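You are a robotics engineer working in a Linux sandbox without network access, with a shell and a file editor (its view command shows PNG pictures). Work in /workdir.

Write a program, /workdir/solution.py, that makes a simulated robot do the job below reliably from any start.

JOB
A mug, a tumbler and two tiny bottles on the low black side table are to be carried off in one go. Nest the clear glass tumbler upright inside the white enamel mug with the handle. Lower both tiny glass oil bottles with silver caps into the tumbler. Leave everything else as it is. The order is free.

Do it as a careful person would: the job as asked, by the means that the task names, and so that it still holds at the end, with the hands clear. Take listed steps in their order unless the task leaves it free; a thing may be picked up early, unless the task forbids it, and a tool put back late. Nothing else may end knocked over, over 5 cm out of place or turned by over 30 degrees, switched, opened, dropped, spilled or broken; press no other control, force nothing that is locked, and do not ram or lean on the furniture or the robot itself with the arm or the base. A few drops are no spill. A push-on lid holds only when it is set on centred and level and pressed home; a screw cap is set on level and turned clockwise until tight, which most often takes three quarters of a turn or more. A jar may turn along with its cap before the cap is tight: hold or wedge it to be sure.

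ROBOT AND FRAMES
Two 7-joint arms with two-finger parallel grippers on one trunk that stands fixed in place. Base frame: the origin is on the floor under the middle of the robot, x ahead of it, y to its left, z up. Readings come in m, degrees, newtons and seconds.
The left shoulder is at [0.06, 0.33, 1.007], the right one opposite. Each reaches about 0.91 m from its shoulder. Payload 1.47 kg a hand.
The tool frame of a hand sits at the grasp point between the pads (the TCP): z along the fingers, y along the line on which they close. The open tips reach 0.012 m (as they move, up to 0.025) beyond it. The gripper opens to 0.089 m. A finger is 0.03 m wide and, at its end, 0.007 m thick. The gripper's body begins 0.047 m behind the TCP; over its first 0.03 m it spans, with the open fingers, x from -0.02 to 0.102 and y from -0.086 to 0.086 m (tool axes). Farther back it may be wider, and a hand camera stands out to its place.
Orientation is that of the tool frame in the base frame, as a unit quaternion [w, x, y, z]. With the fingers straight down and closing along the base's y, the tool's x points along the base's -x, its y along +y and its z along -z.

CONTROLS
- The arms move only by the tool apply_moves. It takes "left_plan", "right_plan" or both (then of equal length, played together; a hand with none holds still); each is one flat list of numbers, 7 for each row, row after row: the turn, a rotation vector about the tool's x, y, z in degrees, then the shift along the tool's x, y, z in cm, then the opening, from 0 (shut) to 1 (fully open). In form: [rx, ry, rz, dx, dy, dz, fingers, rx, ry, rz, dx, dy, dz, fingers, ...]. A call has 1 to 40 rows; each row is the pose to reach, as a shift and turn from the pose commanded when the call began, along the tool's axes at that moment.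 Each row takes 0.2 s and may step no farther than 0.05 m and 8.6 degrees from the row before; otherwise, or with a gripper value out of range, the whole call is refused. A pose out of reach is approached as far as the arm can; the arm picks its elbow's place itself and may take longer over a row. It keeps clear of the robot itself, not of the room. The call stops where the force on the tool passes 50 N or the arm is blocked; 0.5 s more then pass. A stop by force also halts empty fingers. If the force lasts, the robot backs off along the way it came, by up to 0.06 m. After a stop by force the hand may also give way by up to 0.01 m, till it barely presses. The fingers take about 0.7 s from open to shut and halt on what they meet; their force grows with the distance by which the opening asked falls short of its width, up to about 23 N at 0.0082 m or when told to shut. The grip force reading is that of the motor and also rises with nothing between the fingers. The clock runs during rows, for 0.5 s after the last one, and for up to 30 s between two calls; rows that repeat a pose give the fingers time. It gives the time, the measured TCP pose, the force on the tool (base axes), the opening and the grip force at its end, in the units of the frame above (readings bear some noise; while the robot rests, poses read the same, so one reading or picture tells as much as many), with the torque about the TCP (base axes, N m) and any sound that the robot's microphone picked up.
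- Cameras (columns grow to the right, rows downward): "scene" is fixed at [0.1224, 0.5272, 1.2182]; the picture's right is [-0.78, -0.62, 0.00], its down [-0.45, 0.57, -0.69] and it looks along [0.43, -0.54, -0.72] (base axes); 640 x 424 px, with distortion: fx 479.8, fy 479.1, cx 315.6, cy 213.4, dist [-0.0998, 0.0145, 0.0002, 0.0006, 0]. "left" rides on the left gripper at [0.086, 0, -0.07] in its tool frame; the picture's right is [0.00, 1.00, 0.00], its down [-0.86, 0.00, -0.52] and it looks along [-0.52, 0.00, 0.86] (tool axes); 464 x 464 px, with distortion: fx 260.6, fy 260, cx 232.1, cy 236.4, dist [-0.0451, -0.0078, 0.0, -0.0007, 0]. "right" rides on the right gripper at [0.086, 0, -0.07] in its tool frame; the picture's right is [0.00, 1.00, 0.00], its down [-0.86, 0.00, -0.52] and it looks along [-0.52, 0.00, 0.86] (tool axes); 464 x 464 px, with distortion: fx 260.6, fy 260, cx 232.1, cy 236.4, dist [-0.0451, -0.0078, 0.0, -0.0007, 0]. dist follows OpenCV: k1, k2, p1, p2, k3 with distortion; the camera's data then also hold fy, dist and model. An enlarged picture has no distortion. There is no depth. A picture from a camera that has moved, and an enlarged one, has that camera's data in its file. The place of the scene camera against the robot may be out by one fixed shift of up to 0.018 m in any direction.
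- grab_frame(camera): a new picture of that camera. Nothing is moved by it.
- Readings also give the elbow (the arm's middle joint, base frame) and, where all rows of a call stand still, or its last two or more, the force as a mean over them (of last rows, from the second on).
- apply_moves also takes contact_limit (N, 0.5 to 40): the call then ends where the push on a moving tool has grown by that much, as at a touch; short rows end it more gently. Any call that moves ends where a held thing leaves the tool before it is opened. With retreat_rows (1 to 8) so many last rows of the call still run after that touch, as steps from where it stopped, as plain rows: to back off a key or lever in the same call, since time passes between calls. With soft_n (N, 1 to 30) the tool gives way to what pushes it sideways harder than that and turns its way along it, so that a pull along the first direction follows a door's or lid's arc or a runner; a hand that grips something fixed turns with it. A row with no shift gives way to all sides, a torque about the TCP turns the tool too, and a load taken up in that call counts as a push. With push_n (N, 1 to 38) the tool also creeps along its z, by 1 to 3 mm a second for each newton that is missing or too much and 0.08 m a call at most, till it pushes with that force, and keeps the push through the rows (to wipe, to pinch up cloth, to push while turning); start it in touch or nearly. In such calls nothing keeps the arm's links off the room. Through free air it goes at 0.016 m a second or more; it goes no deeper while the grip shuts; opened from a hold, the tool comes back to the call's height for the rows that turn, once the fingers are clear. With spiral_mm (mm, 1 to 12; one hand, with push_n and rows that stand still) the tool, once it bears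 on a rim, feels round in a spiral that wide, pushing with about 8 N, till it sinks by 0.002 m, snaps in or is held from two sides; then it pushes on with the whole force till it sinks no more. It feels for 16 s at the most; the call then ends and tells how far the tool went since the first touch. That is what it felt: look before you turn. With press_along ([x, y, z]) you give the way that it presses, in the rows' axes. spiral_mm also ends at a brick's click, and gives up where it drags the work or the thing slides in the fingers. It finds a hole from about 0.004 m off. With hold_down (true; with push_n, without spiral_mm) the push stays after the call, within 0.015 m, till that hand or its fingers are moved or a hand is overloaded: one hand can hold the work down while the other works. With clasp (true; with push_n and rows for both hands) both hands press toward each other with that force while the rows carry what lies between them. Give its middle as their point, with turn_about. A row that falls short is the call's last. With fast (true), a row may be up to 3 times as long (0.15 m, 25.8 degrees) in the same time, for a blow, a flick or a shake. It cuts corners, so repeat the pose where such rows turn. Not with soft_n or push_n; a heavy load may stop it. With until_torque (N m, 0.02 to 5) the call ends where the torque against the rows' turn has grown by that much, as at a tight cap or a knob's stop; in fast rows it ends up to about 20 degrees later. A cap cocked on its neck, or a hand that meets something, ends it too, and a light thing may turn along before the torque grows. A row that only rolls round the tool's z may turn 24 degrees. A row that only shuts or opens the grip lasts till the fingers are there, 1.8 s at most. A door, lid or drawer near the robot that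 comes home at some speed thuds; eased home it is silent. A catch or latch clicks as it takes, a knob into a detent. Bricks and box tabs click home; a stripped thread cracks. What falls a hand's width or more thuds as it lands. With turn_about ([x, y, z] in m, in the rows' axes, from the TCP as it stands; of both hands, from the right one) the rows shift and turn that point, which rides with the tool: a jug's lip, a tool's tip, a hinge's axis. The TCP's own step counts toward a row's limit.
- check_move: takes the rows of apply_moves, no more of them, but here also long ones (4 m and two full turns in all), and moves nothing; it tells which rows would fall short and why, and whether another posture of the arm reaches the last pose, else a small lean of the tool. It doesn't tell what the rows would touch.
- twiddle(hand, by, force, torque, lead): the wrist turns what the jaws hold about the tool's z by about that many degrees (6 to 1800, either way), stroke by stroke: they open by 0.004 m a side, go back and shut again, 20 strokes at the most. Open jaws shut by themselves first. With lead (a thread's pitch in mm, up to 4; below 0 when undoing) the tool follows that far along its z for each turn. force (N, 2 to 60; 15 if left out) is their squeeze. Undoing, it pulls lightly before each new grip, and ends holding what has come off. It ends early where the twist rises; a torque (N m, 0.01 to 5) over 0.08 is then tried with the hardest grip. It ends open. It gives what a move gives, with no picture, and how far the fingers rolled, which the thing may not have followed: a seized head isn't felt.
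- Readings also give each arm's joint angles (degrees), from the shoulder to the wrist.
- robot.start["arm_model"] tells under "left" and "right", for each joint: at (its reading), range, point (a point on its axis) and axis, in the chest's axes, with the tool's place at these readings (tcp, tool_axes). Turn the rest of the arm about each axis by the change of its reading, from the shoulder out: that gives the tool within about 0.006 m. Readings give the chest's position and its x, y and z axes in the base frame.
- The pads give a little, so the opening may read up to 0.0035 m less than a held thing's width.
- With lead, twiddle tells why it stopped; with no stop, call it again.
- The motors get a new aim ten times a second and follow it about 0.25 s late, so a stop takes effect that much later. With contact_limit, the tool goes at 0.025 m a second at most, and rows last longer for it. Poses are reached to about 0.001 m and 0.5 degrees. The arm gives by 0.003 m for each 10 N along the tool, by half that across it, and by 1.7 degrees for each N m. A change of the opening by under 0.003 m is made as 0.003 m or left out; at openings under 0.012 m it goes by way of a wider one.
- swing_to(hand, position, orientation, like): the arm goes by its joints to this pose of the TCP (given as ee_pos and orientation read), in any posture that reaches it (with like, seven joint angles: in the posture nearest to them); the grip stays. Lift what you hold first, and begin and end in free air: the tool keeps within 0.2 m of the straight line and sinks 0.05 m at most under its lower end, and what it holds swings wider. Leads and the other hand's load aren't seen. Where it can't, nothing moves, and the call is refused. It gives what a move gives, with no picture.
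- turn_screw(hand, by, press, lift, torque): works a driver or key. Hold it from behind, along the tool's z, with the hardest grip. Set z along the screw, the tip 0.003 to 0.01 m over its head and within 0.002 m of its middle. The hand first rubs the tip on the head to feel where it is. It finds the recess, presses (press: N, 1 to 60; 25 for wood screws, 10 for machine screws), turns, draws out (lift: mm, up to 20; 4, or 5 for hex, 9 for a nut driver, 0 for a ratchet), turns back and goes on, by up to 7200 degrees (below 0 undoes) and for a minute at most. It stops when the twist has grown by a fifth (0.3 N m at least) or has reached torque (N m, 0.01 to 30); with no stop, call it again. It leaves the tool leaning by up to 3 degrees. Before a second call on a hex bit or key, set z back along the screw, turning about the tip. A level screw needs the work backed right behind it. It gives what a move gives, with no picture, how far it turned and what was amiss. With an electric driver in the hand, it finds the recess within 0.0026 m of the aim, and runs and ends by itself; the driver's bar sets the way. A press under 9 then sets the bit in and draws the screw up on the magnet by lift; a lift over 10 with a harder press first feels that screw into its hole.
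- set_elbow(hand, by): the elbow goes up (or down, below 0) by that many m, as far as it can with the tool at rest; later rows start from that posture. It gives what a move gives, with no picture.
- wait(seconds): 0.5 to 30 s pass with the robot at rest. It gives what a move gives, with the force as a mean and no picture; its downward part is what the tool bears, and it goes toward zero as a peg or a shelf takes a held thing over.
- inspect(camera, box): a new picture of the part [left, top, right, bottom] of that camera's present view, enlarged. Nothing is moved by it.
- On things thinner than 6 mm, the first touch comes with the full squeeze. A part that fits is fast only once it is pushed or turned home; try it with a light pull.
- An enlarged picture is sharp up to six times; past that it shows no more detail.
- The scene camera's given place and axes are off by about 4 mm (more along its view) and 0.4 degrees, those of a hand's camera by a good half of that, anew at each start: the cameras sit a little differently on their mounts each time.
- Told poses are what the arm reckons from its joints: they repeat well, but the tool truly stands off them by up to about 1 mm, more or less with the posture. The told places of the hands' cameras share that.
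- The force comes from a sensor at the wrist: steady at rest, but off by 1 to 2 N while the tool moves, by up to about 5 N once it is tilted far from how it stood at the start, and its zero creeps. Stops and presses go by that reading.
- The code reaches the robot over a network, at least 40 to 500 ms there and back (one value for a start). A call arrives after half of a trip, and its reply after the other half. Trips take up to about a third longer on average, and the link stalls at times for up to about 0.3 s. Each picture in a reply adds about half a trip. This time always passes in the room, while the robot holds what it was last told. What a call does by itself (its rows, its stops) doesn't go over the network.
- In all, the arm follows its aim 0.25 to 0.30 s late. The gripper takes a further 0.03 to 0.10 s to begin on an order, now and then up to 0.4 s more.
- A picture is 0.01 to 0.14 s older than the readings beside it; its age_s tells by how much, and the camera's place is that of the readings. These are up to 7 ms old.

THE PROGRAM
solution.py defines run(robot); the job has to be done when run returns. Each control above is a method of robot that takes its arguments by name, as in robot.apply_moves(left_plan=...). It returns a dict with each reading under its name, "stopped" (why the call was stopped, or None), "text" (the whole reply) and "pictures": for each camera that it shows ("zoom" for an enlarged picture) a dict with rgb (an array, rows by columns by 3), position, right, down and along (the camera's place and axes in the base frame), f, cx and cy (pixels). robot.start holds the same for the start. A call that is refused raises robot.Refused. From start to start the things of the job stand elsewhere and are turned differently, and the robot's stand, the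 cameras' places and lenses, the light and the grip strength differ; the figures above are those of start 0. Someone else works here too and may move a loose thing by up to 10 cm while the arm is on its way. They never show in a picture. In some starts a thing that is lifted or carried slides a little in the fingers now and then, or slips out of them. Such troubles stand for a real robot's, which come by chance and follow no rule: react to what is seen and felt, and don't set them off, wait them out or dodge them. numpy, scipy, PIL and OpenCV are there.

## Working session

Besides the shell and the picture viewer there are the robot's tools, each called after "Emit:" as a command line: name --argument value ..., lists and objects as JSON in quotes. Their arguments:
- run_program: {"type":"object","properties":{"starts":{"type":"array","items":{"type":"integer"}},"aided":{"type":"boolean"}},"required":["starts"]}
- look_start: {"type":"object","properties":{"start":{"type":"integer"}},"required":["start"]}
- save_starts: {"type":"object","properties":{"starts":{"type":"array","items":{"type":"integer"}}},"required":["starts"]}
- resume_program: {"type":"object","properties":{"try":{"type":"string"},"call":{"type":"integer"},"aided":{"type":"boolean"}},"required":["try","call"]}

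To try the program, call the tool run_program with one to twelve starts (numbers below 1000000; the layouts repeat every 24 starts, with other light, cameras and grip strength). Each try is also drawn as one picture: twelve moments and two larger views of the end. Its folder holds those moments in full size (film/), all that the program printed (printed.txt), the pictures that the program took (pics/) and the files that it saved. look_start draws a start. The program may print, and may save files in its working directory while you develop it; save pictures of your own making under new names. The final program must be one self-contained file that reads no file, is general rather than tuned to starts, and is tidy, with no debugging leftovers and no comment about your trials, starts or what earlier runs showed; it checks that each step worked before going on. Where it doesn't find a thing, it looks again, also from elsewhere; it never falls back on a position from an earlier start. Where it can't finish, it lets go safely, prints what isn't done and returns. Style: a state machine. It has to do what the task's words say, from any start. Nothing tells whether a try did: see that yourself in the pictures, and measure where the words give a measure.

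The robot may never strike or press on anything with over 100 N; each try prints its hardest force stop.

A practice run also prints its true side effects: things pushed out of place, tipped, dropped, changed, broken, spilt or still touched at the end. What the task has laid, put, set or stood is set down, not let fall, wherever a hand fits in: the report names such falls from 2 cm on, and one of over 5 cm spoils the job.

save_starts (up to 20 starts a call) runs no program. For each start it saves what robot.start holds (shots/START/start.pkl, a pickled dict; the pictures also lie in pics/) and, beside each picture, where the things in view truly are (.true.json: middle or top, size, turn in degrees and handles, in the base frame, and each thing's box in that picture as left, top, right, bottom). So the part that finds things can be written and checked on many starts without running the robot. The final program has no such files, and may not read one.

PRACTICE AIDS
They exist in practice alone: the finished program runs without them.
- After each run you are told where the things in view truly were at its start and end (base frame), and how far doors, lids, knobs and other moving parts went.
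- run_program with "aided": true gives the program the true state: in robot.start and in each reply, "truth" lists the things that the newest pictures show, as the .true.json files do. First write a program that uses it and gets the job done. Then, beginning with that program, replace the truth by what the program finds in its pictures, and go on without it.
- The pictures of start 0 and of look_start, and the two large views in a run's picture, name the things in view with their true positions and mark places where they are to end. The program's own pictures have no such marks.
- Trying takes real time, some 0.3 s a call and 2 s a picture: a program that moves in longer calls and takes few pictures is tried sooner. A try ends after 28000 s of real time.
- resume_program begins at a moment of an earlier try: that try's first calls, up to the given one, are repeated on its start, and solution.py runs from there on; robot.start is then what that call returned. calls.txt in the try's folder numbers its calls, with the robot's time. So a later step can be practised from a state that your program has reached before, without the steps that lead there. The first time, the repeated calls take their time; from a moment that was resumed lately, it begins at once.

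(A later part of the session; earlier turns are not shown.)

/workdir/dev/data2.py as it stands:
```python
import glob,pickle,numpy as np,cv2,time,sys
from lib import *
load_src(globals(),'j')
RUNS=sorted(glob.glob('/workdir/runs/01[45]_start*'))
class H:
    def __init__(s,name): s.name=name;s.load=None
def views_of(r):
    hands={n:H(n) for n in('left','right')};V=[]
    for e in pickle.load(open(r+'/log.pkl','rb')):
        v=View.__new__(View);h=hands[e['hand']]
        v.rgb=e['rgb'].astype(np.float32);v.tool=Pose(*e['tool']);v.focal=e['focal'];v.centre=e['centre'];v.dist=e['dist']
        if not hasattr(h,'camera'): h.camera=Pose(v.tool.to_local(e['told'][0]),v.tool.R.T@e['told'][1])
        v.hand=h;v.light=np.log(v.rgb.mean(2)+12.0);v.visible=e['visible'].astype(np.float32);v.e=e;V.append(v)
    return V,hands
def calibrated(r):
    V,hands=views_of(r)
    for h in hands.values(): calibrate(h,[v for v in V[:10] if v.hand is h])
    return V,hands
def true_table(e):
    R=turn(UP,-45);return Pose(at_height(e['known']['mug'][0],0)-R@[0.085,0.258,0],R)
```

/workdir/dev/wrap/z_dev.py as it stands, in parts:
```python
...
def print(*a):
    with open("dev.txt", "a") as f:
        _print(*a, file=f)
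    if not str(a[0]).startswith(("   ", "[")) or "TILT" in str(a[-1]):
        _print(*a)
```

```bash
cd /workdir; cat src/j_sight.py; python3 - <<'E'
from PIL import Image, ImageDraw
import glob
fs=sorted(glob.glob('runs/032_start269/pics/*_zoom.png'))
fs=[f for f in fs if int(f.split('/')[-1][:3])>=335]
print(len(fs))
W=6
S=250
im=Image.new('RGB',(W*S,((len(fs)+W-1)//W)*S))
for k,f in enumerate(fs):
    t=Image.open(f).convert('RGB').resize((S,S))
    ImageDraw.Draw(t).text((3,3),f.split('/')[-1][:3],fill=(255,255,0))
    im.paste(t,((k%W)*S,(k//W)*S))
im.save('/tmp/m269.png')
E
```

```text
# ---------------------------------------------------------------- keeping track of the things

class Sight:
    """Keeps the room up to date from the pictures that the hands take."""

    def __init__(self, hands, room):
        self.hands, self.room = hands, room
        self.mug, self.tumbler, *self.bottles, self.tube, self.massager = room.things
        self.first_views = [hand.first_view for hand in hands]      # kept until the first survey
        self.bare = None            # a patch and, on it, the distance to anything that lies on the table
        self.guesses = []           # (bottle, place) where the last survey hints at a lying bottle

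    def find_table(self, views):
        self.first_views += views
        within_reach = Pose(np.array([0.3, 0.15, 0.0]), turn(UP, -45))
        fits = table_fits(self.first_views, within_reach, 0.4, np.linspace(-30, 30, 51), 0.004, 0.5)
        best, table = fits[0]
        rival = next(fit for fit, frame in fits if flat_distance(frame.p, table.p) > 0.06)
        if best < max(0.45, 1.12 * rival):
            raise Trouble("the table cannot be made out")
        self.room.table = table

    def find_things(self, views):
        if self.first_views:
            views = self.first_views + views
            for hand in self.hands:
                calibrate(hand, [view for view in views if view.hand is hand])
            self.room.table = table_fits(views, self.room.table, 0.03, np.linspace(-3, 3, 25), 0.0015, 0.1)[0][1]
            self.first_views = []
        fine, medium, coarse = (Patch(self.room.table, (0, 0), (TABLE_SIZE[0], 0.33), cell)
                                for cell in (0.00125, 0.002, 0.003))
        self.find_obstacles(views, coarse)
        self.find_vessels(views, fine)
        self.find_standing_bottles(views, fine)
        self.guess_lying_bottles(views, medium)

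    def find_obstacles(self, views, patch):
        column = white_column(views, patch, TABLE_TOP + np.linspace(0.02, 0.14, 5))
        knob = sum(wooden_knob(view, patch, TABLE_TOP + self.massager.mark[1]) for view in views)
        for thing, scores, least in ((self.tube, column, 0.62), (self.massager, knob, 0.9)):
            score, foot = patch.best(scores, TABLE_TOP)
            if score > least:
                thing.foot = foot
            elif thing.foot is None:
                raise Trouble(f"the {thing.name} is not seen")
        cluttered = (lighter_than_table(views, patch, TABLE_TOP + 0.005) < 0.35).mean(0) < 0.15
        self.bare = patch, ndimage.distance_transform_edt(~cluttered) * patch.cell

    def find_vessels(self, views, patch):
        """A tumbler that is not on the table may be in the mug, which only a close look can tell."""
        mug, tumbler = self.mug, self.tumbler
        score, foot = patch.best(sum(blue_rim(view, patch, TABLE_TOP + mug.mark[1]) for view in views), TABLE_TOP)
        if score < 0.2:
            raise Trouble("the mug is not seen")
        self.move_mug(foot)
        free = self.room.space(patch.flat, (mug, self.tube, self.massager)) > 0.025
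        rims = sum(glass_line(view, patch, TABLE_TOP + tumbler.mark[1]) for view in views)
        score, foot = patch.best(rims * free, TABLE_TOP)
        tumbler.foot = foot if score > 0.3 else mug.foot + NESTED_FOOT * UP

    def find_standing_bottles(self, views, patch):
        """A cap also shows, more weakly, at the height of the other one, so the strongest go first."""
        free = (self.room.space(patch.flat, ()) > 0.005) & (flat_distance(patch.flat, self.mug.foot) > 0.09)
        found = []
        for bottle in self.bottles:
            spots = sum(cap_spot(view, patch, TABLE_TOP + bottle.length) for view in views)
            found += [(*peak, bottle) for peak in patch.peaks(spots * free, TABLE_TOP, 0.02, 2)]
            if not bottle.within(self.tumbler, 0.035):
                bottle.foot = None
        taken = {}
        for score, foot, bottle in sorted(found, key=lambda entry: -entry[0]):
            alone = all(flat_distance(foot, other) > 0.02 for other in taken.values())
            if score > 1.5 and alone and bottle not in taken:
                taken[bottle] = bottle.foot = foot
                bottle.axis = UP

    def guess_lying_bottles(self, views, patch):
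        self.guesses = []
        for bottle in (bottle for bottle in self.bottles if bottle.foot is None):
            maps = sum(lying_blur(view, patch, TABLE_TOP + bottle.radius, bottle, range(0, 360, 15)) for view in views)
            free = self.room.space(patch.flat, (self.mug, self.tumbler)) > 0.008
            peaks = patch.peaks(maps.max(0) * free, TABLE_TOP, 0.03, 3)
            self.guesses += [(bottle, foot) for score, foot in peaks if score > 0.9]

    def nested(self):
        return self.tumbler.within(self.mug, 0.008)

    def move_mug(self, foot):
        """What is in the mug goes with it."""
        for thing in (self.tumbler, *self.bottles):
            if thing.within(self.mug, 0.035):
                thing.foot = thing.foot + foot - self.mug.foot
        self.mug.foot = foot

    def confirm(self, hand, thing):
        """Take a close look at a thing and correct its place. Tells whether it is about where it was."""
        if thing.lying:
            return self.look_for_lying(hand, thing, thing.foot)
        view = hand.close_view(thing.top, thing.mark[0] + 0.025)
        patch = Patch.around(thing.foot, 0.013, 0.0004)
        cue, least = {self.mug: (blue_rim, 0.3), self.tumbler: (glass_edges, 0.2)}.get(thing, (cap_edge, 0.25))
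        rises = NESTED_FEET if thing is self.tumbler and self.nested() else [0.0]
        maps = np.array([cue(view, patch, TABLE_TOP + rise + thing.mark[1]) for rise in rises])
        score, foot, layer = patch.best_of(maps - np.median(maps), TABLE_TOP)
        if score < least or flat_distance(foot, thing.foot) > 0.012:
            return False
        thing.foot = foot + rises[layer] * UP
        return True

    def look_for_lying(self, hand, bottle, place, span=0.013, least=0.33):
        """Whether the bottle lies within `span` of a place, clear of the other one; if so, note how."""
        view = hand.close_view(place + bottle.radius * UP, span + bottle.length / 2 + 0.01)
        patch, yaws = Patch.around(place, span, 0.0005), np.arange(0, 360, 3)
        other = [thing for thing in self.bottles if thing is not bottle]
        free = (flat_distance(patch.flat, place) < span) & (self.room.space(patch.flat, other) > 0.005)
        maps = lying_edges(view, patch, place[2] + bottle.radius, bottle, yaws)
        score, foot, layer = patch.best_of(maps * free, place[2])
        if score > least:
            bottle.foot, bottle.axis = foot, heading(yaws[layer])
        return score > least

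    def find_mug_again(self, hand):
        patch = Patch.around(self.mug.foot, 0.13, 0.00125)
        score, foot = patch.best(blue_rim(hand.wide_view(), patch, self.mug.top[2]), TABLE_TOP)
        if score > 0.14:
            self.move_mug(foot)
        return score > 0.14

    def look_into(self, hand):
        """From straight above, find the bottles that are or may be in the tumbler. One that was held on
        its side until well below the rim may lean there in any way, and counts even if its shape is unclear."""
        floor = self.tumbler.foot + GLASS_FLOOR * UP
        patch = Patch.around(floor, 0.027, 0.0004)
        scores = cap_edge(hand.close_view(self.tumbler.top, 0.05), patch, floor[2] + 0.04)
        scores *= flat_distance(patch.flat, floor) < 0.027
        caps = [foot for score, foot in patch.peaks(scores, floor[2], 0.015, 2) if score > 0.24]
        inside = [bottle for bottle in self.bottles if bottle.within(self.tumbler, 0.035)]
        lost = [bottle for bottle in self.bottles if bottle.foot is None]
        for bottle in sorted(inside, key=lambda bottle: bottle.lying) + lost:
            if caps:
                caps.sort(key=lambda foot: flat_distance(foot, bottle.foot) if bottle in inside else 0)
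                bottle.foot, bottle.axis = caps.pop(0), UP
            elif not self.look_for_lying(hand, bottle, floor, 0.036 - bottle.length / 2, 0.44):
                if bottle in inside and not bottle.lying:
                    bottle.foot = None

    def bare_around(self, spots):
        """The distances from spots on the table to anything that lay there at the last survey."""
        patch, distance = self.bare
        return patch.read(distance, spots[None])[0]


33
```

View /tmp/m269.png

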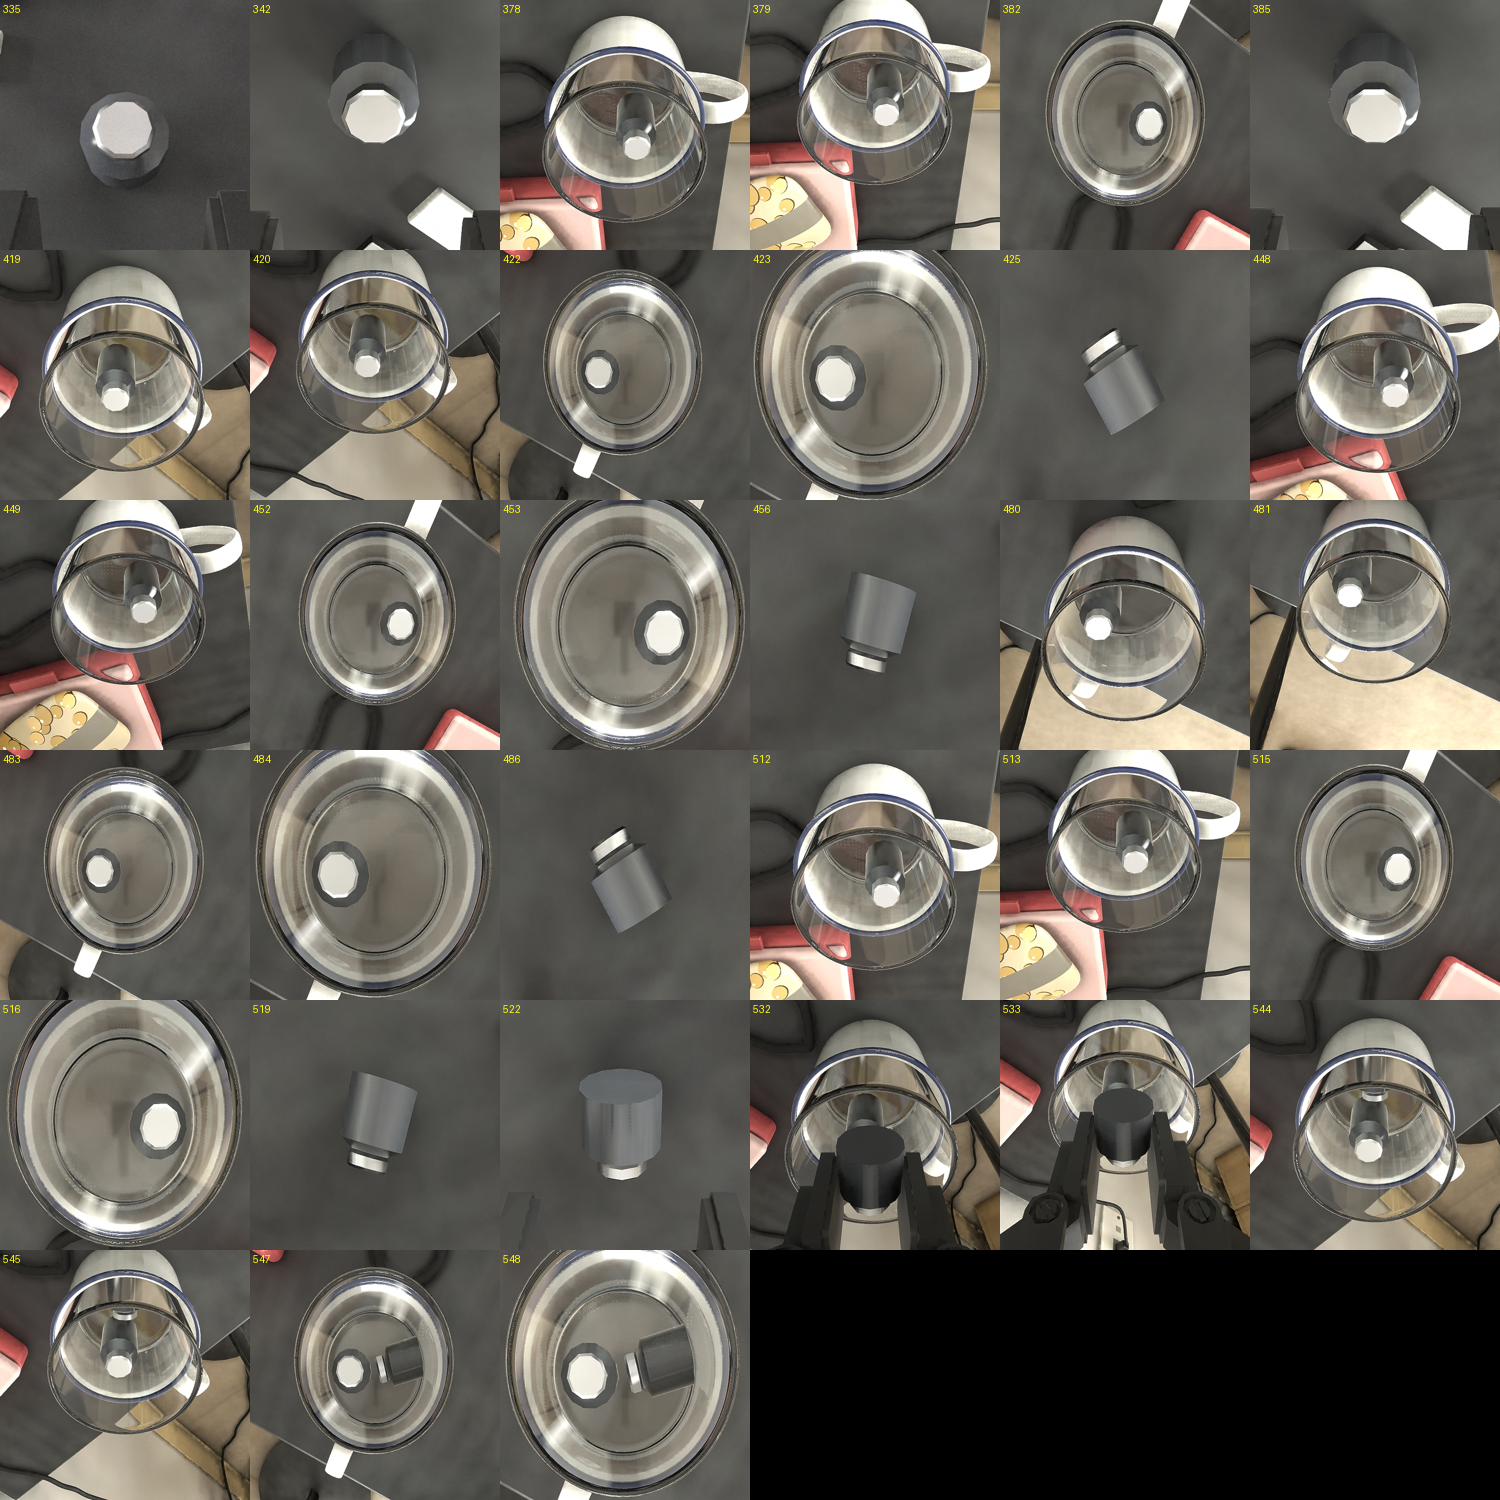

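```bash
cd /workdir; cat src/g_cues.py src/e_view.py; ls dev; cat runs/032_start269/pics/425_zoom.json
```

```text
# ---------------------------------------------------------------- what the things look like
# Each cue tells, for the cells of a patch, how much a view looks like a thing's mark at height z.

def blue_rim(view, patch, z):
    inner, on, outer, seen = view.rings(view.tint(-0.5, -0.5, 1), patch, z, (0.040, 0.043, 0.046))
    return (seen * squash(on - (inner + outer) / 2 - 0.3 * np.abs(inner - outer), 0.08)).mean(0)


def glass_line(view, patch, z):
    """From afar, the tumbler's rim is one dark line. The map is widened, as views differ on its place."""
    inner, on, outer, seen = view.rings(view.light, patch, z, (0.0367, 0.0397, 0.0427))
    line = (seen * squash((inner + outer) / 2 - on - 0.15 * np.abs(inner - outer), 0.03)).mean(0)
    return cv2.GaussianBlur(np.maximum(ndimage.maximum_filter(line, 5) - 0.2, 0), (0, 0), 1.0)


def glass_edges(view, patch, z):
    """From near, the rim shows both edges of the wall."""
    *circles, seen = view.rings(view.light, patch, z, (0.0371, 0.0379, 0.0397, 0.0405))
    return (seen * squash(np.abs(np.subtract(circles[::2], circles[1::2])), 0.06)).mean((0, 1))


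def cap_spot(view, patch, z):
    """From afar, a cap is a light spot with little else that is light around it."""
    *circles, seen = view.rings(view.light, patch, z, (0.0038, 0.010, 0.015), 16)
    inner, middle, outer = np.sort(circles, 1)
    return seen.min(0) * np.maximum(squash(inner[1] - np.maximum(middle[-6], outer[-2]), 0.3), 0)


def cap_edge(view, patch, z):
    inner, outer, seen = view.rings(view.light, patch, z, (0.0059, 0.0075))
    return (seen * squash(inner - outer, 0.5)).mean(0)


def along_bottle(view, patch, z, bottle, yaws, points):
    """The light at points (from its bottom toward its cap, sideways) of a lying bottle, for each cell
    that its middle may be on and each way that it may point; and lastly where they are in sight."""
    points = np.pad(points, ((0, 0), (0, 1))) - [bottle.length / 2, 0, 0]
    *light, seen = view.around(view.light, patch, z, np.stack([points @ turn(UP, yaw).T for yaw in yaws], 1))
    return np.array(light), seen


def lying_blur(view, patch, z, bottle, yaws):
    """From afar, a lying bottle is a faintly light body with a small bright cap at one end."""
    edges = np.array([(along, side * bottle.radius) for along in np.linspace(0.004, bottle.neck - 0.007, 3)
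                      for side in (-1, 1)] + [(0, 0)])
    outward = 0.003 * np.array([(0, -1), (0, 1)] * 3 + [(-1, 0)])
    round_cap = np.vstack([0.002 * heading([90, -90]), 0.0125 * heading(np.arange(0, 360, 22.5))])[:, :2]
    points = np.vstack([edges - outward, edges + outward, round_cap + [(bottle.neck + bottle.length) / 2, 0]])
    light, seen = along_bottle(view, patch, z, bottle, yaws, points)
    inner, outer, on, beside = np.split(light, [7, 14, 16])
    body = np.sort(squash(inner - outer, 0.15), 0)[:4].mean(0)
    cap = squash(on.mean(0) - np.maximum(np.sort(beside, 0)[-2], inner.mean(0)), 0.3)
    return seen * np.sqrt(np.maximum(body, 0) * np.maximum(cap, 0))


def lying_edges(view, patch, z, bottle, yaws):
    """From near, the sides of its body and of its cap are straight edges, lighter or darker than the
    ground, and the cap outshines the body."""
    sides = [(along, bottle.radius) for along in np.linspace(0.001, 0.77 * bottle.neck, 6)]
    sides += [(along, 0.0073) for along in np.linspace(bottle.neck + 0.002, bottle.length - 0.001, 3)]
    points = [(along, side * (off + step)) for step in (-0.0008, 0.0008) for along, off in sides for side in (-1, 1)]
    light, seen = along_bottle(view, patch, z, bottle, yaws, points)
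    inner, outer = light.reshape(2, len(sides), 2, *seen.shape)
    steps = squash(inner - outer, 0.1)
    body, cap = (np.abs(part.mean(0)) - part.std(0) for part in np.split(steps, [6]))
    points = [((bottle.neck + bottle.length) / 2, side) for side in (-0.003, 0, 0.003)]
    points += itertools.product(np.linspace(0.003, 0.7 * bottle.neck, 3), (-0.005, 0.005))
    on_cap, on_body = np.split(along_bottle(view, patch, z, bottle, yaws, points)[0], [3])
    shine = np.clip(2 * squash(on_cap.mean(0) - np.sort(on_body, 0)[-2], 0.15), 0, 1)
    return seen * shine * (0.7 * body.min(0) + 0.3 * cap.mean(0))


def wooden_knob(view, patch, z):
    tan = view.tint(1.5, 0, -1)
    inner, outer, _ = view.rings(tan, patch, z, (0.005, 0.02), 12)
    spot = np.maximum(squash(inner.min(0) - np.sort(outer, 0)[-4], 0.3), 0) - 0.15
    return cv2.GaussianBlur(spot * view.sample(tan, patch.at(z))[1], (0, 0), 0.003 / patch.cell)


def lighter_than_table(views, patch, z):
    """For each view, how much lighter than the table top it is toward the cells at height z (NaN out of sight)."""
    layers = []
    for view in views:
        top, in_sight = view.sample(view.light, patch.at(TABLE_TOP))
        if in_sight.any():
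            light, seen = view.sample(view.light, patch.at(z))
            layers.append(np.where(seen > 0, light - np.percentile(top[in_sight > 0], 30), np.nan))
    return np.array(layers)


def white_column(views, patch, heights):
    """How much of the vertical over each cell is light from every side."""
    layers = np.clip([lighter_than_table(views, patch, z) / 0.7 for z in heights], 0, 1)
    share = (np.nansum(layers, 1) / (np.isfinite(layers).sum(1) + 0.5)).mean(0)
    return cv2.GaussianBlur(share ** 4, (0, 0), 0.008 / patch.cell)


# ---------------------------------------------------------------- pictures

class View:
    """One picture from a hand's camera, with the pose that the tool had."""

    def __init__(self, picture, hand):
        self.rgb = np.asarray(picture["rgb"], np.float32)
        self.focal = np.array([picture["f"], picture.get("fy", picture["f"])])
        self.centre = np.array([picture["cx"], picture["cy"]])
        self.dist = np.array(picture.get("dist", np.zeros(5)), float)
        self.hand, self.tool = hand, hand.pose
        self.light = np.log(self.rgb.mean(2) + 12.0)
        self.visible = self._not_behind_gripper()

    @property
    def camera(self):
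        return self.tool.carrying(self.hand.camera)

    def pixels(self, points):
        return self.project(self.camera.to_local(points))

    def project(self, local):
        depth = np.maximum(local[..., 2], 1e-3)
        x, y = local[..., 0] / depth, local[..., 1] / depth
        k1, k2, p1, p2, _ = self.dist
        r = np.minimum(x * x + y * y, 2.5)
        gain = 1 + k1 * r + k2 * r * r
        bent = [x * gain + 2 * p1 * x * y + p2 * (r + 2 * x * x),
                y * gain + p1 * (r + 2 * y * y) + 2 * p2 * x * y]
        return np.stack(bent, -1) * self.focal + self.centre

    def _not_behind_gripper(self):
        mask = np.ones(self.light.shape, np.uint8)
        tip, half = tip_reach(self.hand.opening) + 0.002, self.hand.opening / 2
        parts = [[(x, y, z) for x in (-0.024, 0.026) for y in (-0.06, 0.06) for z in (-0.046, -0.08)]]
        finger = [(half - 0.002, tip), (half + 0.010, tip), (half + 0.012, tip - 0.035), (half - 0.002, tip - 0.06)]
        joint = [(half, tip - 0.036), (half + 0.018, tip - 0.036), (half + 0.042, tip - 0.066), (half, tip - 0.066)]
        parts += [[(x, side * y, z) for x in (-0.018, 0.018) for y, z in shape]
                  for shape in (finger, joint) for side in (-1, 1)]
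        for part in parts:
            corners = np.clip(self.pixels(self.tool.to_base(part)), -4000, 4000).astype(np.int32)
            cv2.fillConvexPoly(mask, cv2.convexHull(corners), 0)
        return mask.astype(np.float32)

    def tint(self, *weights):
        """A weighted sum of the logarithms of red, green and blue."""
        return np.log(self.rgb + 12.0) @ np.float32(weights)

    def sample(self, image, points):
        """An image's values at a grid of points, and 1 or 0 for whether those are in sight."""
        px = np.clip(self.pixels(points), -50, 5000)
        return read(image, px), np.float32(read(self.visible, px, cv2.BORDER_CONSTANT) > 0.99)

    def around(self, image, patch, z, groups):
        """An image's values at groups of level offsets from every cell of a patch at height z: for each
        group an array (offsets, rows, columns), and lastly one that tells where the last group is in sight."""
        values, seen = self.sample(image, patch.widened(np.linalg.norm(groups, axis=-1).max()).at(z))
        values = cv2.GaussianBlur(values, (0, 0), 0.00025 / patch.cell)
        middles = (np.array(values.shape[::-1]) - 1) / 2 + (groups @ patch.frame.R)[..., :2] / patch.cell

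        def shifted(layer, group):
            return np.array([cv2.getRectSubPix(layer, patch.size, tuple(middle)) for middle in group])

        return [shifted(values, group) for group in middles] + [shifted(seen, middles[-1])]

    def rings(self, image, patch, z, radii, count=48):
        """The same for circles round the cells."""
        return self.around(image, patch, z, np.multiply.outer(radii, heading(np.arange(count) * 360 / count)))


class Patch:
    """A level grid of points; pictures are resampled on it, so level circles look round."""

    def __init__(self, frame, low, high, cell):
        self.frame, self.low, self.high, self.cell = frame, np.array(low, float), np.array(high, float), cell
        u, v = np.meshgrid(*(np.arange(a, b + cell / 2, cell) for a, b in zip(low, high)))
        self.flat = frame.to_base(np.stack([u, v, np.zeros_like(u)], -1))
        self.size = u.shape[::-1]

    @classmethod
    def around(cls, point, half, cell):
        return cls(Pose(at_height(point, 0), np.eye(3)), (-half, -half), (half, half), cell)

    def widened(self, by):
        by = (by // self.cell + 2) * self.cell
        return Patch(self.frame, self.low - by, self.high + by, self.cell)

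    def at(self, z):
        return self.flat + z * UP

    def read(self, layer, points):
        """A map on this grid, read at a grid of points."""
        return read(layer, (self.frame.to_local(points)[..., :2] - self.low) / self.cell)

    def best(self, scores, z):
        """The highest value of a map on this grid, and its point at height z."""
        cell = np.unravel_index(scores.argmax(), scores.shape)
        return float(scores[cell]), self.flat[cell] + z * UP

    def best_of(self, maps, z):
        """The same for a stack of maps, and which of them it is in."""
        layer = maps.max((1, 2)).argmax()
        return (*self.best(maps[layer], z), layer)

    def peaks(self, scores, z, apart, count):
        """Several high values of a map that lie well apart, with their points, the highest first."""
        found = [self.best(scores, z)]
        while len(found) < count:
            scores = np.where(flat_distance(self.flat, found[-1][1]) > apart, scores, -np.inf)
            found.append(self.best(scores, z))
        return found


def read(image, pixels, border=cv2.BORDER_REPLICATE):
    return cv2.remap(np.float32(image), np.float32(pixels), None, cv2.INTER_LINEAR, borderMode=border)


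def squash(value, knee):
    """Limit a contrast to between -1 and 1, so that a few strong edges cannot outvote a whole shape."""
    return value / (np.abs(value) + knee)


def calibrate(hand, views):
    """Correct the camera's place on the hand so that the open fingers lie where its pictures show them."""
    lens = views[0]
    ends = np.concatenate([(FINGER_EDGES + [0, FULL_OPEN / 2, 0]) * [1, side, 1] for side in (1, -1)])
    ends[len(FINGER_EDGES):] = ends[len(FINGER_EDGES):, ::-1].copy()
    points = hand.camera.to_local(np.linspace(ends[:, 0], ends[:, 1], 9))
    along = unit(lens.project(points[-1]) - lens.project(points[0]))
    smooth = cv2.GaussianBlur(np.mean([view.rgb.mean(2) for view in views], 0), (0, 0), 1.0)
    outward = np.tile(along[:, ::-1] * [-1, 1], (len(points), 1))
    cube = np.array(list(itertools.product(np.linspace(-1, 1, 21), repeat=3))) * [1, 1, 1.6]
    shift = np.zeros(3)
    for span in (0.008, 0.0012, 0.0003):
        shifts = shift + span * cube
        px = lens.project(points.reshape(-1, 3) - shifts[:, None])
        fit = squash(read(smooth, px + outward) - read(smooth, px - outward), 30).mean(1)
        shift = shifts[fit.argmax()]
    if fit.max() < 0.12:
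        raise Trouble(f"the {hand.name} camera does not make out its fingers")
    hand.camera = Pose(hand.camera.to_base(shift), hand.camera.R)


b1.py
big.jpg
big.py
build.py
c1.py
d1.py
d2.py
data.py
data2.py
e.py
e1.py
e2.py
e3.py
e4.py
f1.py
f2.py
f3.py
fake.py
lib.py
m_left_0.jpg
m_left_12.jpg
m_right_0.jpg
m_right_12.jpg
m_scene_0.jpg
m_scene_12.jpg
mc.py
mc2.py
mc3.py
mc4.py
mkM.py
mont.py
o1.py
o1.txt
o2.txt
o3.txt
o4.txt
o_base.txt
o_new.txt
ortho.png
ortho.py
p1.py
r2.py
r3.py
ring.py
sheet.jpg
sheet.py
solution_024.py
solution_032.py
stub
sub.py
t.jpg
t.png
t1.py
t10.py
t2.py
t3.py
t4.py
t5.py
t6.py
t7.py
t8.py
t9.py
tab.py
u1.py
u2.py
u3.py
u4.py
u5.py
u6.py
u7.py
v1.py
v10.py
v11.py
v12.py
v13.py
v14.py
v15.py
v16.py
v17.py
v18.py
v19.py
v2.py
v20.py
v21.py
v22.py
v23.py
v3.py
v4.py
v5.py
v6.py
v7.py
v8.py
v9.py
w1.py
w2.py
w3.py
w4.py
w5.py
wire.py
wrap
xbase.py
xcore.py
{"position": [0.4332, 0.1304, 0.6509], "right": [-0.2592, -0.9658, -0.0002], "down": [-0.8268, 0.2218, 0.517], "along": [-0.4994, 0.1342, -0.856], "f": 806.5, "cx": 228.3, "cy": 727.2, "age_s": 0.141}
```

```bash
cd /workdir/dev; grep -l lying_edges *.py; ls -t v*.py | head -8; for f in $(grep -l lying_edges v*.py); do echo "== $f"; cat $f; done | head -150; grep -n "def the_things" -A16 ../src/c_room.py; sed -n 1,50p ../src/c_room.py
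```

```text
solution_024.py
solution_032.py
v10.py
v12.py
v23.py
v22.py
v21.py
v18.py
v20.py
v19.py
v17.py
v16.py
== v10.py
from v3 import *
tiles=[]
things={t.name:t for t in the_things()}
yaws=np.arange(0,360,3)
def show(v,c,z,names,half,tag):
    P=Patch.around(c,0.045,0.0004)
    im=np.clip(1.3*np.dstack([v.sample(v.rgb[...,k],P.at(z))[0] for k in range(3)]),0,255).astype(np.uint8).copy()
    p=Patch.around(c,half,0.0005)
    for n in names:
        s,f,l=p.best_of(lying_edges(v,p,z,things[n],yaws),0.45)
        a=(f-c)[:2]/0.0004+112;d=heading(yaws[l])[:2]*things[n].length/2/0.0004
        cv2.arrowedLine(im,tuple((a-d).astype(int).tolist()),tuple((a+d).astype(int).tolist()),(255,0,0) if n[0]=='t' else (0,255,0),1)
        tag+=f" {n[0]}{s:.2f}"
    im[:20]=0;cv2.putText(im,tag,(3,15),0,0.5,(255,255,0),1);tiles.append(im)
for r in sorted(glob.glob('/workdir/runs/019*')):
    V,S,T=load(r);k=0
    for v in V:
        n=v.e['thing']
        if n and 'bottle' in n and v.e['kind'] in('approach','stand'):
            if v.e['known'][n][1]>45 or (k:=k+1)==3: show(v,v.e['expected'],0.462,['tall bottle','short bottle'],0.013,r[-3:]+n[0])
    C=[v for i,v in enumerate(V) if v.e['kind']=='check' and V[i-1].e['kind']=='check' and V[i-2].e['kind']=='check']
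    for v in C[1:][-2:]:
        tum=v.e['known']['tumbler'][0];show(v,tum,tum[2]+0.023,['tall bottle','short bottle'],0.02,r[-3:])
tiles+=[tiles[0]*0]*(-len(tiles)%7)
cv2.imwrite('t.png',np.vstack([np.hstack(tiles[i:i+7]) for i in range(0,len(tiles),7)])[...,::-1])
== v12.py
from v3 import *
tiles=[]
things={t.name:t for t in the_things()}
yaws=np.arange(0,360,3)
def show(v,c,z,names,tag):
    P=Patch.around(c,0.045,0.0004)
    im=np.clip(1.1*np.dstack([v.sample(v.rgb[...,k],P.at(z))[0] for k in range(3)]),0,255).astype(np.uint8).copy()
    for n in names:
        half=0.036-things[n].length/2
        p=Patch.around(c,half,0.0005)
        s,f,l=p.best_of(lying_edges(v,p,z,things[n],yaws)*(flat_distance(p.flat,c)<half),0.45)
        a=(f-c)[:2]/0.0004+112;d=heading(yaws[l])[:2]*things[n].length/2/0.0004
        cv2.arrowedLine(im,tuple((a-d).astype(int).tolist()),tuple((a+d).astype(int).tolist()),(255,0,0) if n[0]=='t' else (0,255,0),1)
        tag+=f" {n[0]}{s:.2f}"
    im[:20]=0;cv2.putText(im,tag,(3,15),0,0.5,(255,255,0),1);return im
def job(r):
    V,S,T=load(r);out=[];last=None
    C=[v for i,v in enumerate(V) if v.e['kind']=='check' and V[i-1].e['kind']=='check' and V[i-2].e['kind']=='check' and V[i-3].e['kind']!='check']
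    for v in C:
        kn=v.e['known'];tum=kn['tumbler'][0]
        st=''.join((n[0].upper() if kn[n][1]<45 else n[0]) for n in('tall bottle','short bottle') if flat_distance(kn[n][0],tum)<0.04)
        if st!=last and st: out.append(show(v,tum,tum[2]+0.023,['tall bottle','short bottle'],r[-3:]+' '+st))
        last=st
    return out
if __name__=='__main__':
    with Pool(4) as p: tiles=sum(p.map(job,sorted(glob.glob('/workdir/runs/021*'))),[])
    tiles+=[tiles[0]*0]*(-len(tiles)%6)
    cv2.imwrite('t.png',np.vstack([np.hstack(tiles[i:i+6]) for i in range(0,len(tiles),6)])[...,::-1])
79:def the_things():
80-    """The things of the job, then the two tall ones that stand in the way."""
81-    return (Thing("mug", ((0.046, 0.081), (0.078, 0.066)), (0.0435, 0.079)),
82-            Thing("tumbler", ((0.041, 0.092),), (0.0387, 0.092)),
83-            Bottle("tall bottle", 0.050, 0.040, 0.030, 0.039),
84-            Bottle("short bottle", 0.028, 0.022, 0.020, 0.022),
85-            Thing("tube", ((0.026, 0.06), (0.030, 0.11), (0.033, 0.145), (0.036, 0.183)), (0.023, 0.03)),
86-            Thing("massager", ((0.048, 0.11), (0.035, 0.135), (0.018, 0.16), (0.012, 0.275)), (0.009, 0.258)))
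87-
88-
89-# Boxes (low corner, high corner) that the arms keep out of, in the table's frame.
90-FURNITURE = np.array([
91-    [0.0, 0.0, 0.0, *TABLE_SIZE, TABLE_TOP - 0.012],   # the table, less the room that fingers need
92-    [0.562, -0.062, 0.0, 1.2, 0.5, 0.737],             # the rack to its right
93-    [0.588, -0.040, 0.0, 1.2, 0.5, 0.785],             # the mixer on the rack, in three steps
94-    [0.588, 0.058, 0.0, 1.2, 0.5, 0.835],
95-    [0.588, 0.178, 0.0, 1.2, 0.5, 0.925],
# ---------------------------------------------------------------- the things and the room

NESTED_FOOT = 0.021     # the nested tumbler's foot over the table
WEDGE = 0.022           # it may bind in the mug up to this far over that seat
NESTED_FEET = NESTED_FOOT + np.linspace(0, WEDGE, 12)
GLASS_FLOOR = 0.011     # the tumbler's inner floor over its foot
HELD_SPHERE = 0.012


@dataclass(eq=False)
class Thing:
    """A loose thing. `cover` lists upright cylinders (radius, height) that enclose it, `mark` is
    the level circle (radius, height) by which it is seen, and `foot` is where it was last seen."""
    name: str
    cover: tuple
    mark: tuple
    foot = None
    axis = UP       # from its bottom to its top

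    @property
    def lying(self):
        return self.axis[2] < 0.5

    @property
    def height(self):
        return max(height for _, height in self.cover)

    @property
    def top(self):
        """The middle of the mark."""
        return self.foot + self.mark[1] * UP

    def within(self, vessel, slack):
        """Whether the foot is inside the vessel, no farther than `slack` from its axis."""
        return (self.foot is not None and vessel.foot is not None
                and flat_distance(self.foot, vessel.foot) < slack and self.foot[2] < vessel.top[2] - 0.03)

    def across(self, points):
        """The level distance of points from the middle of its cover."""
        return flat_distance(points, self.foot)

    def sphere_centres(self):
        """Where spheres of the size HELD_SPHERE stand for the thing while it is held."""
        round_it = heading(np.arange(0, 360, 45.0)) * (self.cover[0][0] - HELD_SPHERE)
        levels = np.linspace(HELD_SPHERE, self.height - HELD_SPHERE, 3)
        return (self.foot + round_it[:, None] + levels[:, None] * UP).reshape(-1, 3)


class Bottle(Thing):
    """A bottle that has slipped may lie on its side; its foot is then the point under its middle."""
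```

```bash
cd /workdir; python3 - <<'E'
from PIL import Image, ImageDraw
im=Image.new('RGB',(1600,800))
for k,n in enumerate((425,456,486,519)):
    t=Image.open(f'runs/032_start269/pics/{n}_zoom.png').convert('RGB')
    print(t.size)
    w=t.size[0]
    c=t.crop((w//4,w//4,3*w//4,3*w//4)).resize((400,400),Image.LANCZOS)
    im.paste(c,(k*400,0))
    im.paste(c.point(lambda v:max(0,min(255,(v-60)*4))),(k*400,400))
im.save('/tmp/m269b.png')
E
```

```text
(464, 464)
(464, 464)
(464, 464)
(464, 464)
```

View /tmp/m269b.png

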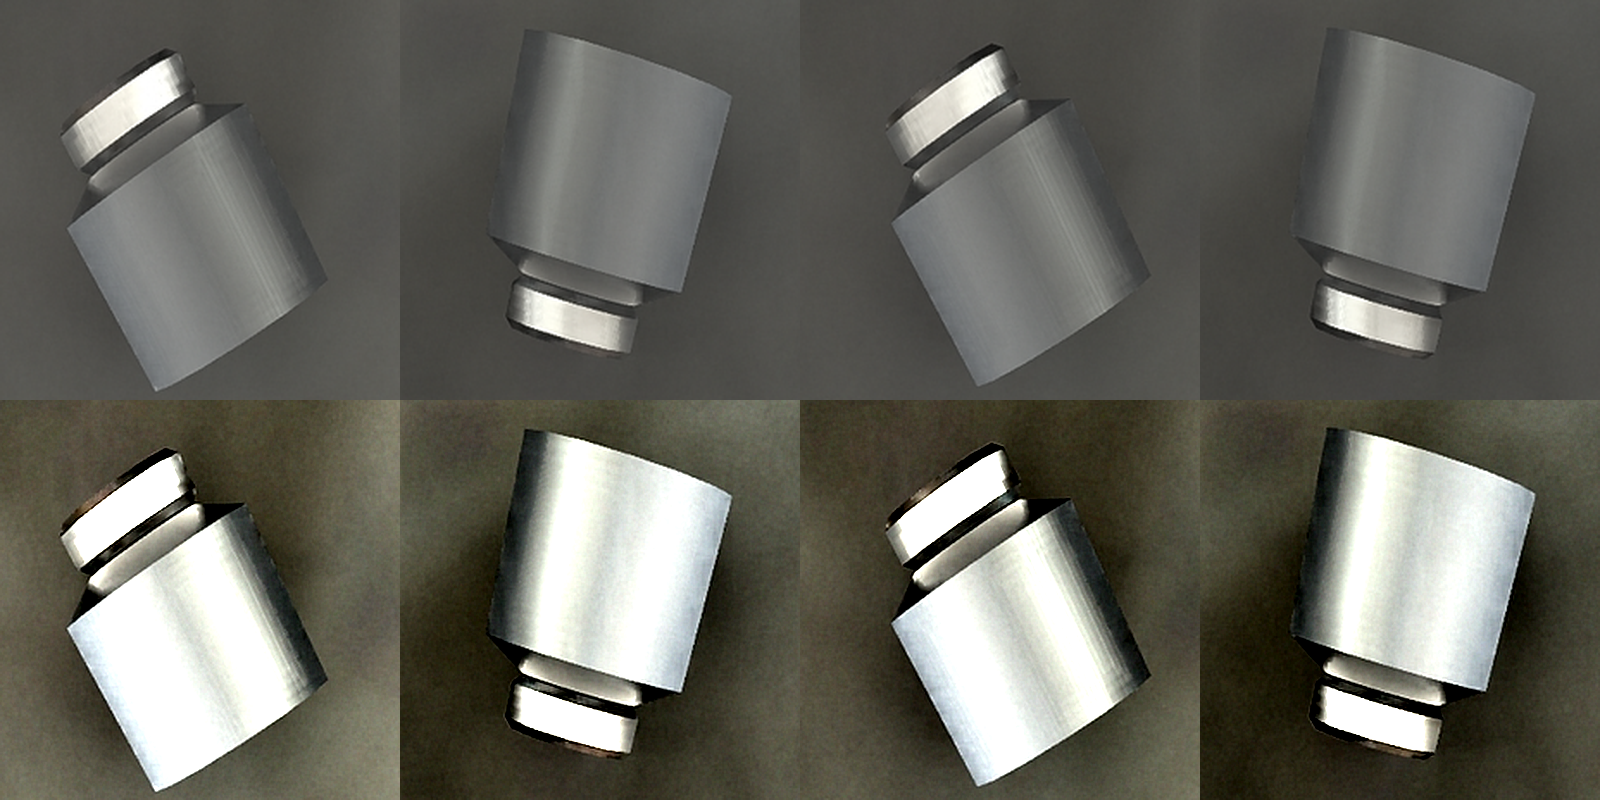

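```bash
cd /workdir/dev; cat v3.py | head -60; cat wrap/z_dev.py | head -120; ls ../runs | sed 's/_start/ /' | awk '{a[$1]=a[$1]" "$2} END{for(k in a) print k a[k]}' | sort | tail -18; ls wrap
```

```text
from data2 import *
from multiprocessing import Pool
def surveys(V):
    out=[];cur=[]
    for v in V:
        if v.e['kind']=='survey':
            cur.append(v)
            if len(cur)==6: out.append(cur);cur=[]
    return out
def load(r):
    V,hands=views_of(r)
    for h in hands.values(): calibrate(h,[v for v in V[:12] if v.hand is h])
    S=surveys(V);S[0]=V[:6]+S[0]
    return V,S,true_table(V[11].e)
def job(r):
    V,S,T=load(r);out=[]
    patch=Patch(T,(0,0),(0.55,0.33),0.00125)
    for k,views in enumerate(S):
        kn=views[-1].e['known'];mug=kn['mug'][0];tum=kn['tumbler'][0]
        rims=sum(glass_line(v,patch,0.542) for v in views)
        near=flat_distance(patch.flat,tum)<0.02
        ok=(flat_distance(patch.flat,mug)>0.075)
        s,f=patch.best(rims*ok*~near,0.45)
        ok2=ok&(flat_distance(patch.flat,T.to_base([.496,.213,0]))>0.07)&(flat_distance(patch.flat,T.to_base([.35,.098,0]))>0.06)&(from_boxes(T.to_local(patch.at(0.45)),FURNITURE[1:])>0.03)
        s2,f2=patch.best(rims*ok2*~near,0.45)
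        ax=Patch.around(mug,0.004,0.00125)
        n=[ax.best(sum(glass_line(v,ax,z+0.092) for v in views),z)[0] for z in 0.45+NESTED_FEET]
        out.append(f"{r[-8:]} {k} nested {tum[2]>0.46} true {(rims*near*ok).max():.2f} false {s:.2f} {T.to_local(f)[:2].round(2)} false2 {s2:.2f} {T.to_local(f2)[:2].round(2)} | nest {max(n):.2f} {np.argmax(n)}")
    return out
if __name__=='__main__':
    with Pool(4) as p:
        for o in p.map(job,sorted(glob.glob('/workdir/runs/01[678]_start*'))): print('\n'.join(o))


# ---- development only
import pickle
KNOWN, LOG, NOW = {}, [], {}


def _absorb(readings):
    for t in readings.get("truth", []):
        n = t["name"]
        if n == "small oil bottle":
            n = "tall bottle" if max(t["size"]) > 0.03 else "short bottle"
        n = {"enamel mug": "mug", "hand cream tube": "tube", "wire head massager": "massager"}.get(n, n)
        if "foot_top_z" in t and n in ("mug", "tumbler", "tall bottle", "short bottle", "tube", "massager"):
            c = np.array([*t["centre"][:2], t["foot_top_z"][0]])
            if n == "mug":
                c = c - 0.016 * heading(t["yaw"])
            KNOWN[n] = (c, t["tilt"], t["yaw"])
    readings["truth"] = []


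def _err(thing):
    if thing.foot is None:
        return f"{thing.name} None"
    if thing.name not in KNOWN:
        return f"{thing.name} {thing.foot.round(3)}"
    c, tilt, yaw = KNOWN[thing.name]
    return (f"{thing.name} {(1000 * (thing.foot - c)).round().astype(int)}" + (f" tilt {tilt} yaw {yaw}" if 4 < tilt < 175 else "")
            + (f" LYING {bearing(thing.axis):.0f}" if thing.lying else ""))


def _wrap(cls, name, after=None, before=None):
    f = getattr(cls, name)

    def g(self, *a, **k):
        if before:
            before(self, *a)
        r = None
        try:
            r = f(self, *a, **k)
            return r
        finally:
            if after:
                after(self, r, *a)
    g.__name__ = name
    setattr(cls, name, g)


def _note(v, r, picture, hand):
    _absorb(hand.readings)
    LOG.append(dict(kind=NOW.get("state"), thing=NOW.get("thing"), expected=NOW.get("expected"), hand=hand.name, rgb=v.rgb.astype(np.uint8), tool=(v.tool.p, v.tool.R),
                    told=(v.camera.p, v.camera.R), focal=v.focal, centre=v.centre, dist=v.dist, visible=v.visible > 0, known=dict(KNOWN), clock=hand.readings["clock"], loaded=bool(getattr(hand, "load", None))))


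def _state(name):
    def before(job, *a):
        NOW.update(state=name, thing=None)
    return before


_wrap(View, "__init__", _note)
_wrap(Hand, "call", lambda h, r, *a: _absorb(h.readings))
MOVES = []
_call = Hand.call


def _logged(self, control, **arguments):
    q = self.joints
    r = _call(self, control, **arguments)
    for line in r["text"].splitlines():
        if "leant" in line or "struck" in line or "thud" in line or "sound" in line:
            print("   !!", NOW.get("state"), r["clock"], line, np.degrees(self.joints).round())
    if self.name + "_plan" in arguments or "like" in arguments:
        MOVES.append(dict(hand=self.name, state=NOW.get("state"), q0=q, q1=self.joints, args=arguments, clock=r["clock"], stopped=r["stopped"], load=self.load and self.load.thing.name))
    return r


Hand.call = _logged
for _n in "orient survey choose check search leave approach grip carry seek enter seat stand lower recover give_up".split():
    _wrap(Job, _n, before=_state(_n))
_wrap(Job, "choose", lambda j, r: r and r.__name__ == "approach" and print(f"[{j.hand.readings['clock']:.0f}] plan", j.transfer.thing.name, j.transfer.finish.__name__, j.hand.name, round(j.transfer.margin, 4),
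      round(bearing(j.transfer.grasp.R[:, 0]) + 45), round(np.degrees(np.arccos(-j.transfer.grasp.R[2, 2]))), np.degrees(j.transfer.posture).round().astype(int)))
_wrap(Job, "let_go", before=lambda j, *a: print("   let go", j.hand.load.thing.name, j.room.table.to_local(j.hand.pose.to_base(j.hand.load.offset)).round(4), "true", j.hand.load.thing.name in KNOWN and j.room.table.to_local(KNOWN[j.hand.load.thing.name][0]).round(4)))
_wrap(Sight, "find_things", lambda s, r, *a: print("   survey", *[_err(t) for t in s.room.things]))
_wrap(Sight, "find_table", lambda s, r, *a: s.room.table and print("   table", s.room.table.p.round(3), round(bearing(s.room.table.R[:, 0]), 1)))
_wrap(Sight, "confirm", lambda s, r, h, t: print("   confirm", r, _err(t), round(NOW["score"], 2)), lambda s, h, t: NOW.update(thing=t.name, expected=t.foot))
_wrap(Sight, "find_mug_again", lambda s, r, h: print("   mug again", r, _err(s.mug)))
_wrap(Sight, "look_for_lying", lambda s, r, h, b, p, *a: print("   lying?", r, s.room.table.to_local(p).round(3), _err(b), round(NOW["score"], 2)), lambda s, h, b, p, *a: NOW.update(thing=b.name, expected=p))
_wrap(Patch, "best_of", lambda s, r, *a: NOW.update(score=r[0]))
_wrap(Sight, "look_into", lambda s, r, h: print("   into", *[_err(t) for t in s.bottles]))
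_wrap(Job, "run", lambda j, r: (pickle.dump(LOG, open("log.pkl", "wb")), pickle.dump(MOVES, open("moves.pkl", "wb"))))
_TR = []
_wrap(Hand, "weigh", lambda h, r, *a: _TR.append(f"{1000 * h.pose.p[2]:.1f}:{r or 0:.1f}"))


def _crept(h, r, *a):
    if NOW["state"] in ("seat", "enter"):
        t, m = KNOWN.get("tumbler"), KNOWN.get("mug")
        print("   creep", r, "tool yaw", round(bearing(h.pose.R[:, 0])), "foot", round(h.pose.to_base(h.load.offset)[2], 4), t and (t[0][2], (1000 * (t[0] - m[0])[:2]).round(1), t[1], t[2], m[2]), *_TR[:1], "..", *_TR[-7:])
    _TR.clear()


_wrap(Hand, "creep", _crept)
_print = print


def print(*a):
    with open("dev.txt", "a") as f:
        _print(*a, file=f)
    if not str(a[0]).startswith(("   ", "[")) or "TILT" in str(a[-1]):
        _print(*a)
015 10 11 14 19 2 23 4 6
016 101 105 106 99
017 99
018 120 121 126 127 128 129 132 134 135 137 138 140
019 120 121 126 128 135 137
020 129 132 134 135 137 138
021 144 145 147 153
022 145
023 168 169 171 173 174 176 177 178 179 186
024 240 241 243 245 246 248 249 250 254 258
025 243 248
026 248
027 248
028 248
029 248
030 248
031 126 134 137 168 243 248
032 265 267 268 269 272 275 276 281 282 287
z_dev.py
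zz_force.py
zz_force2.py
zz_probe.py
zz_stop.py
```

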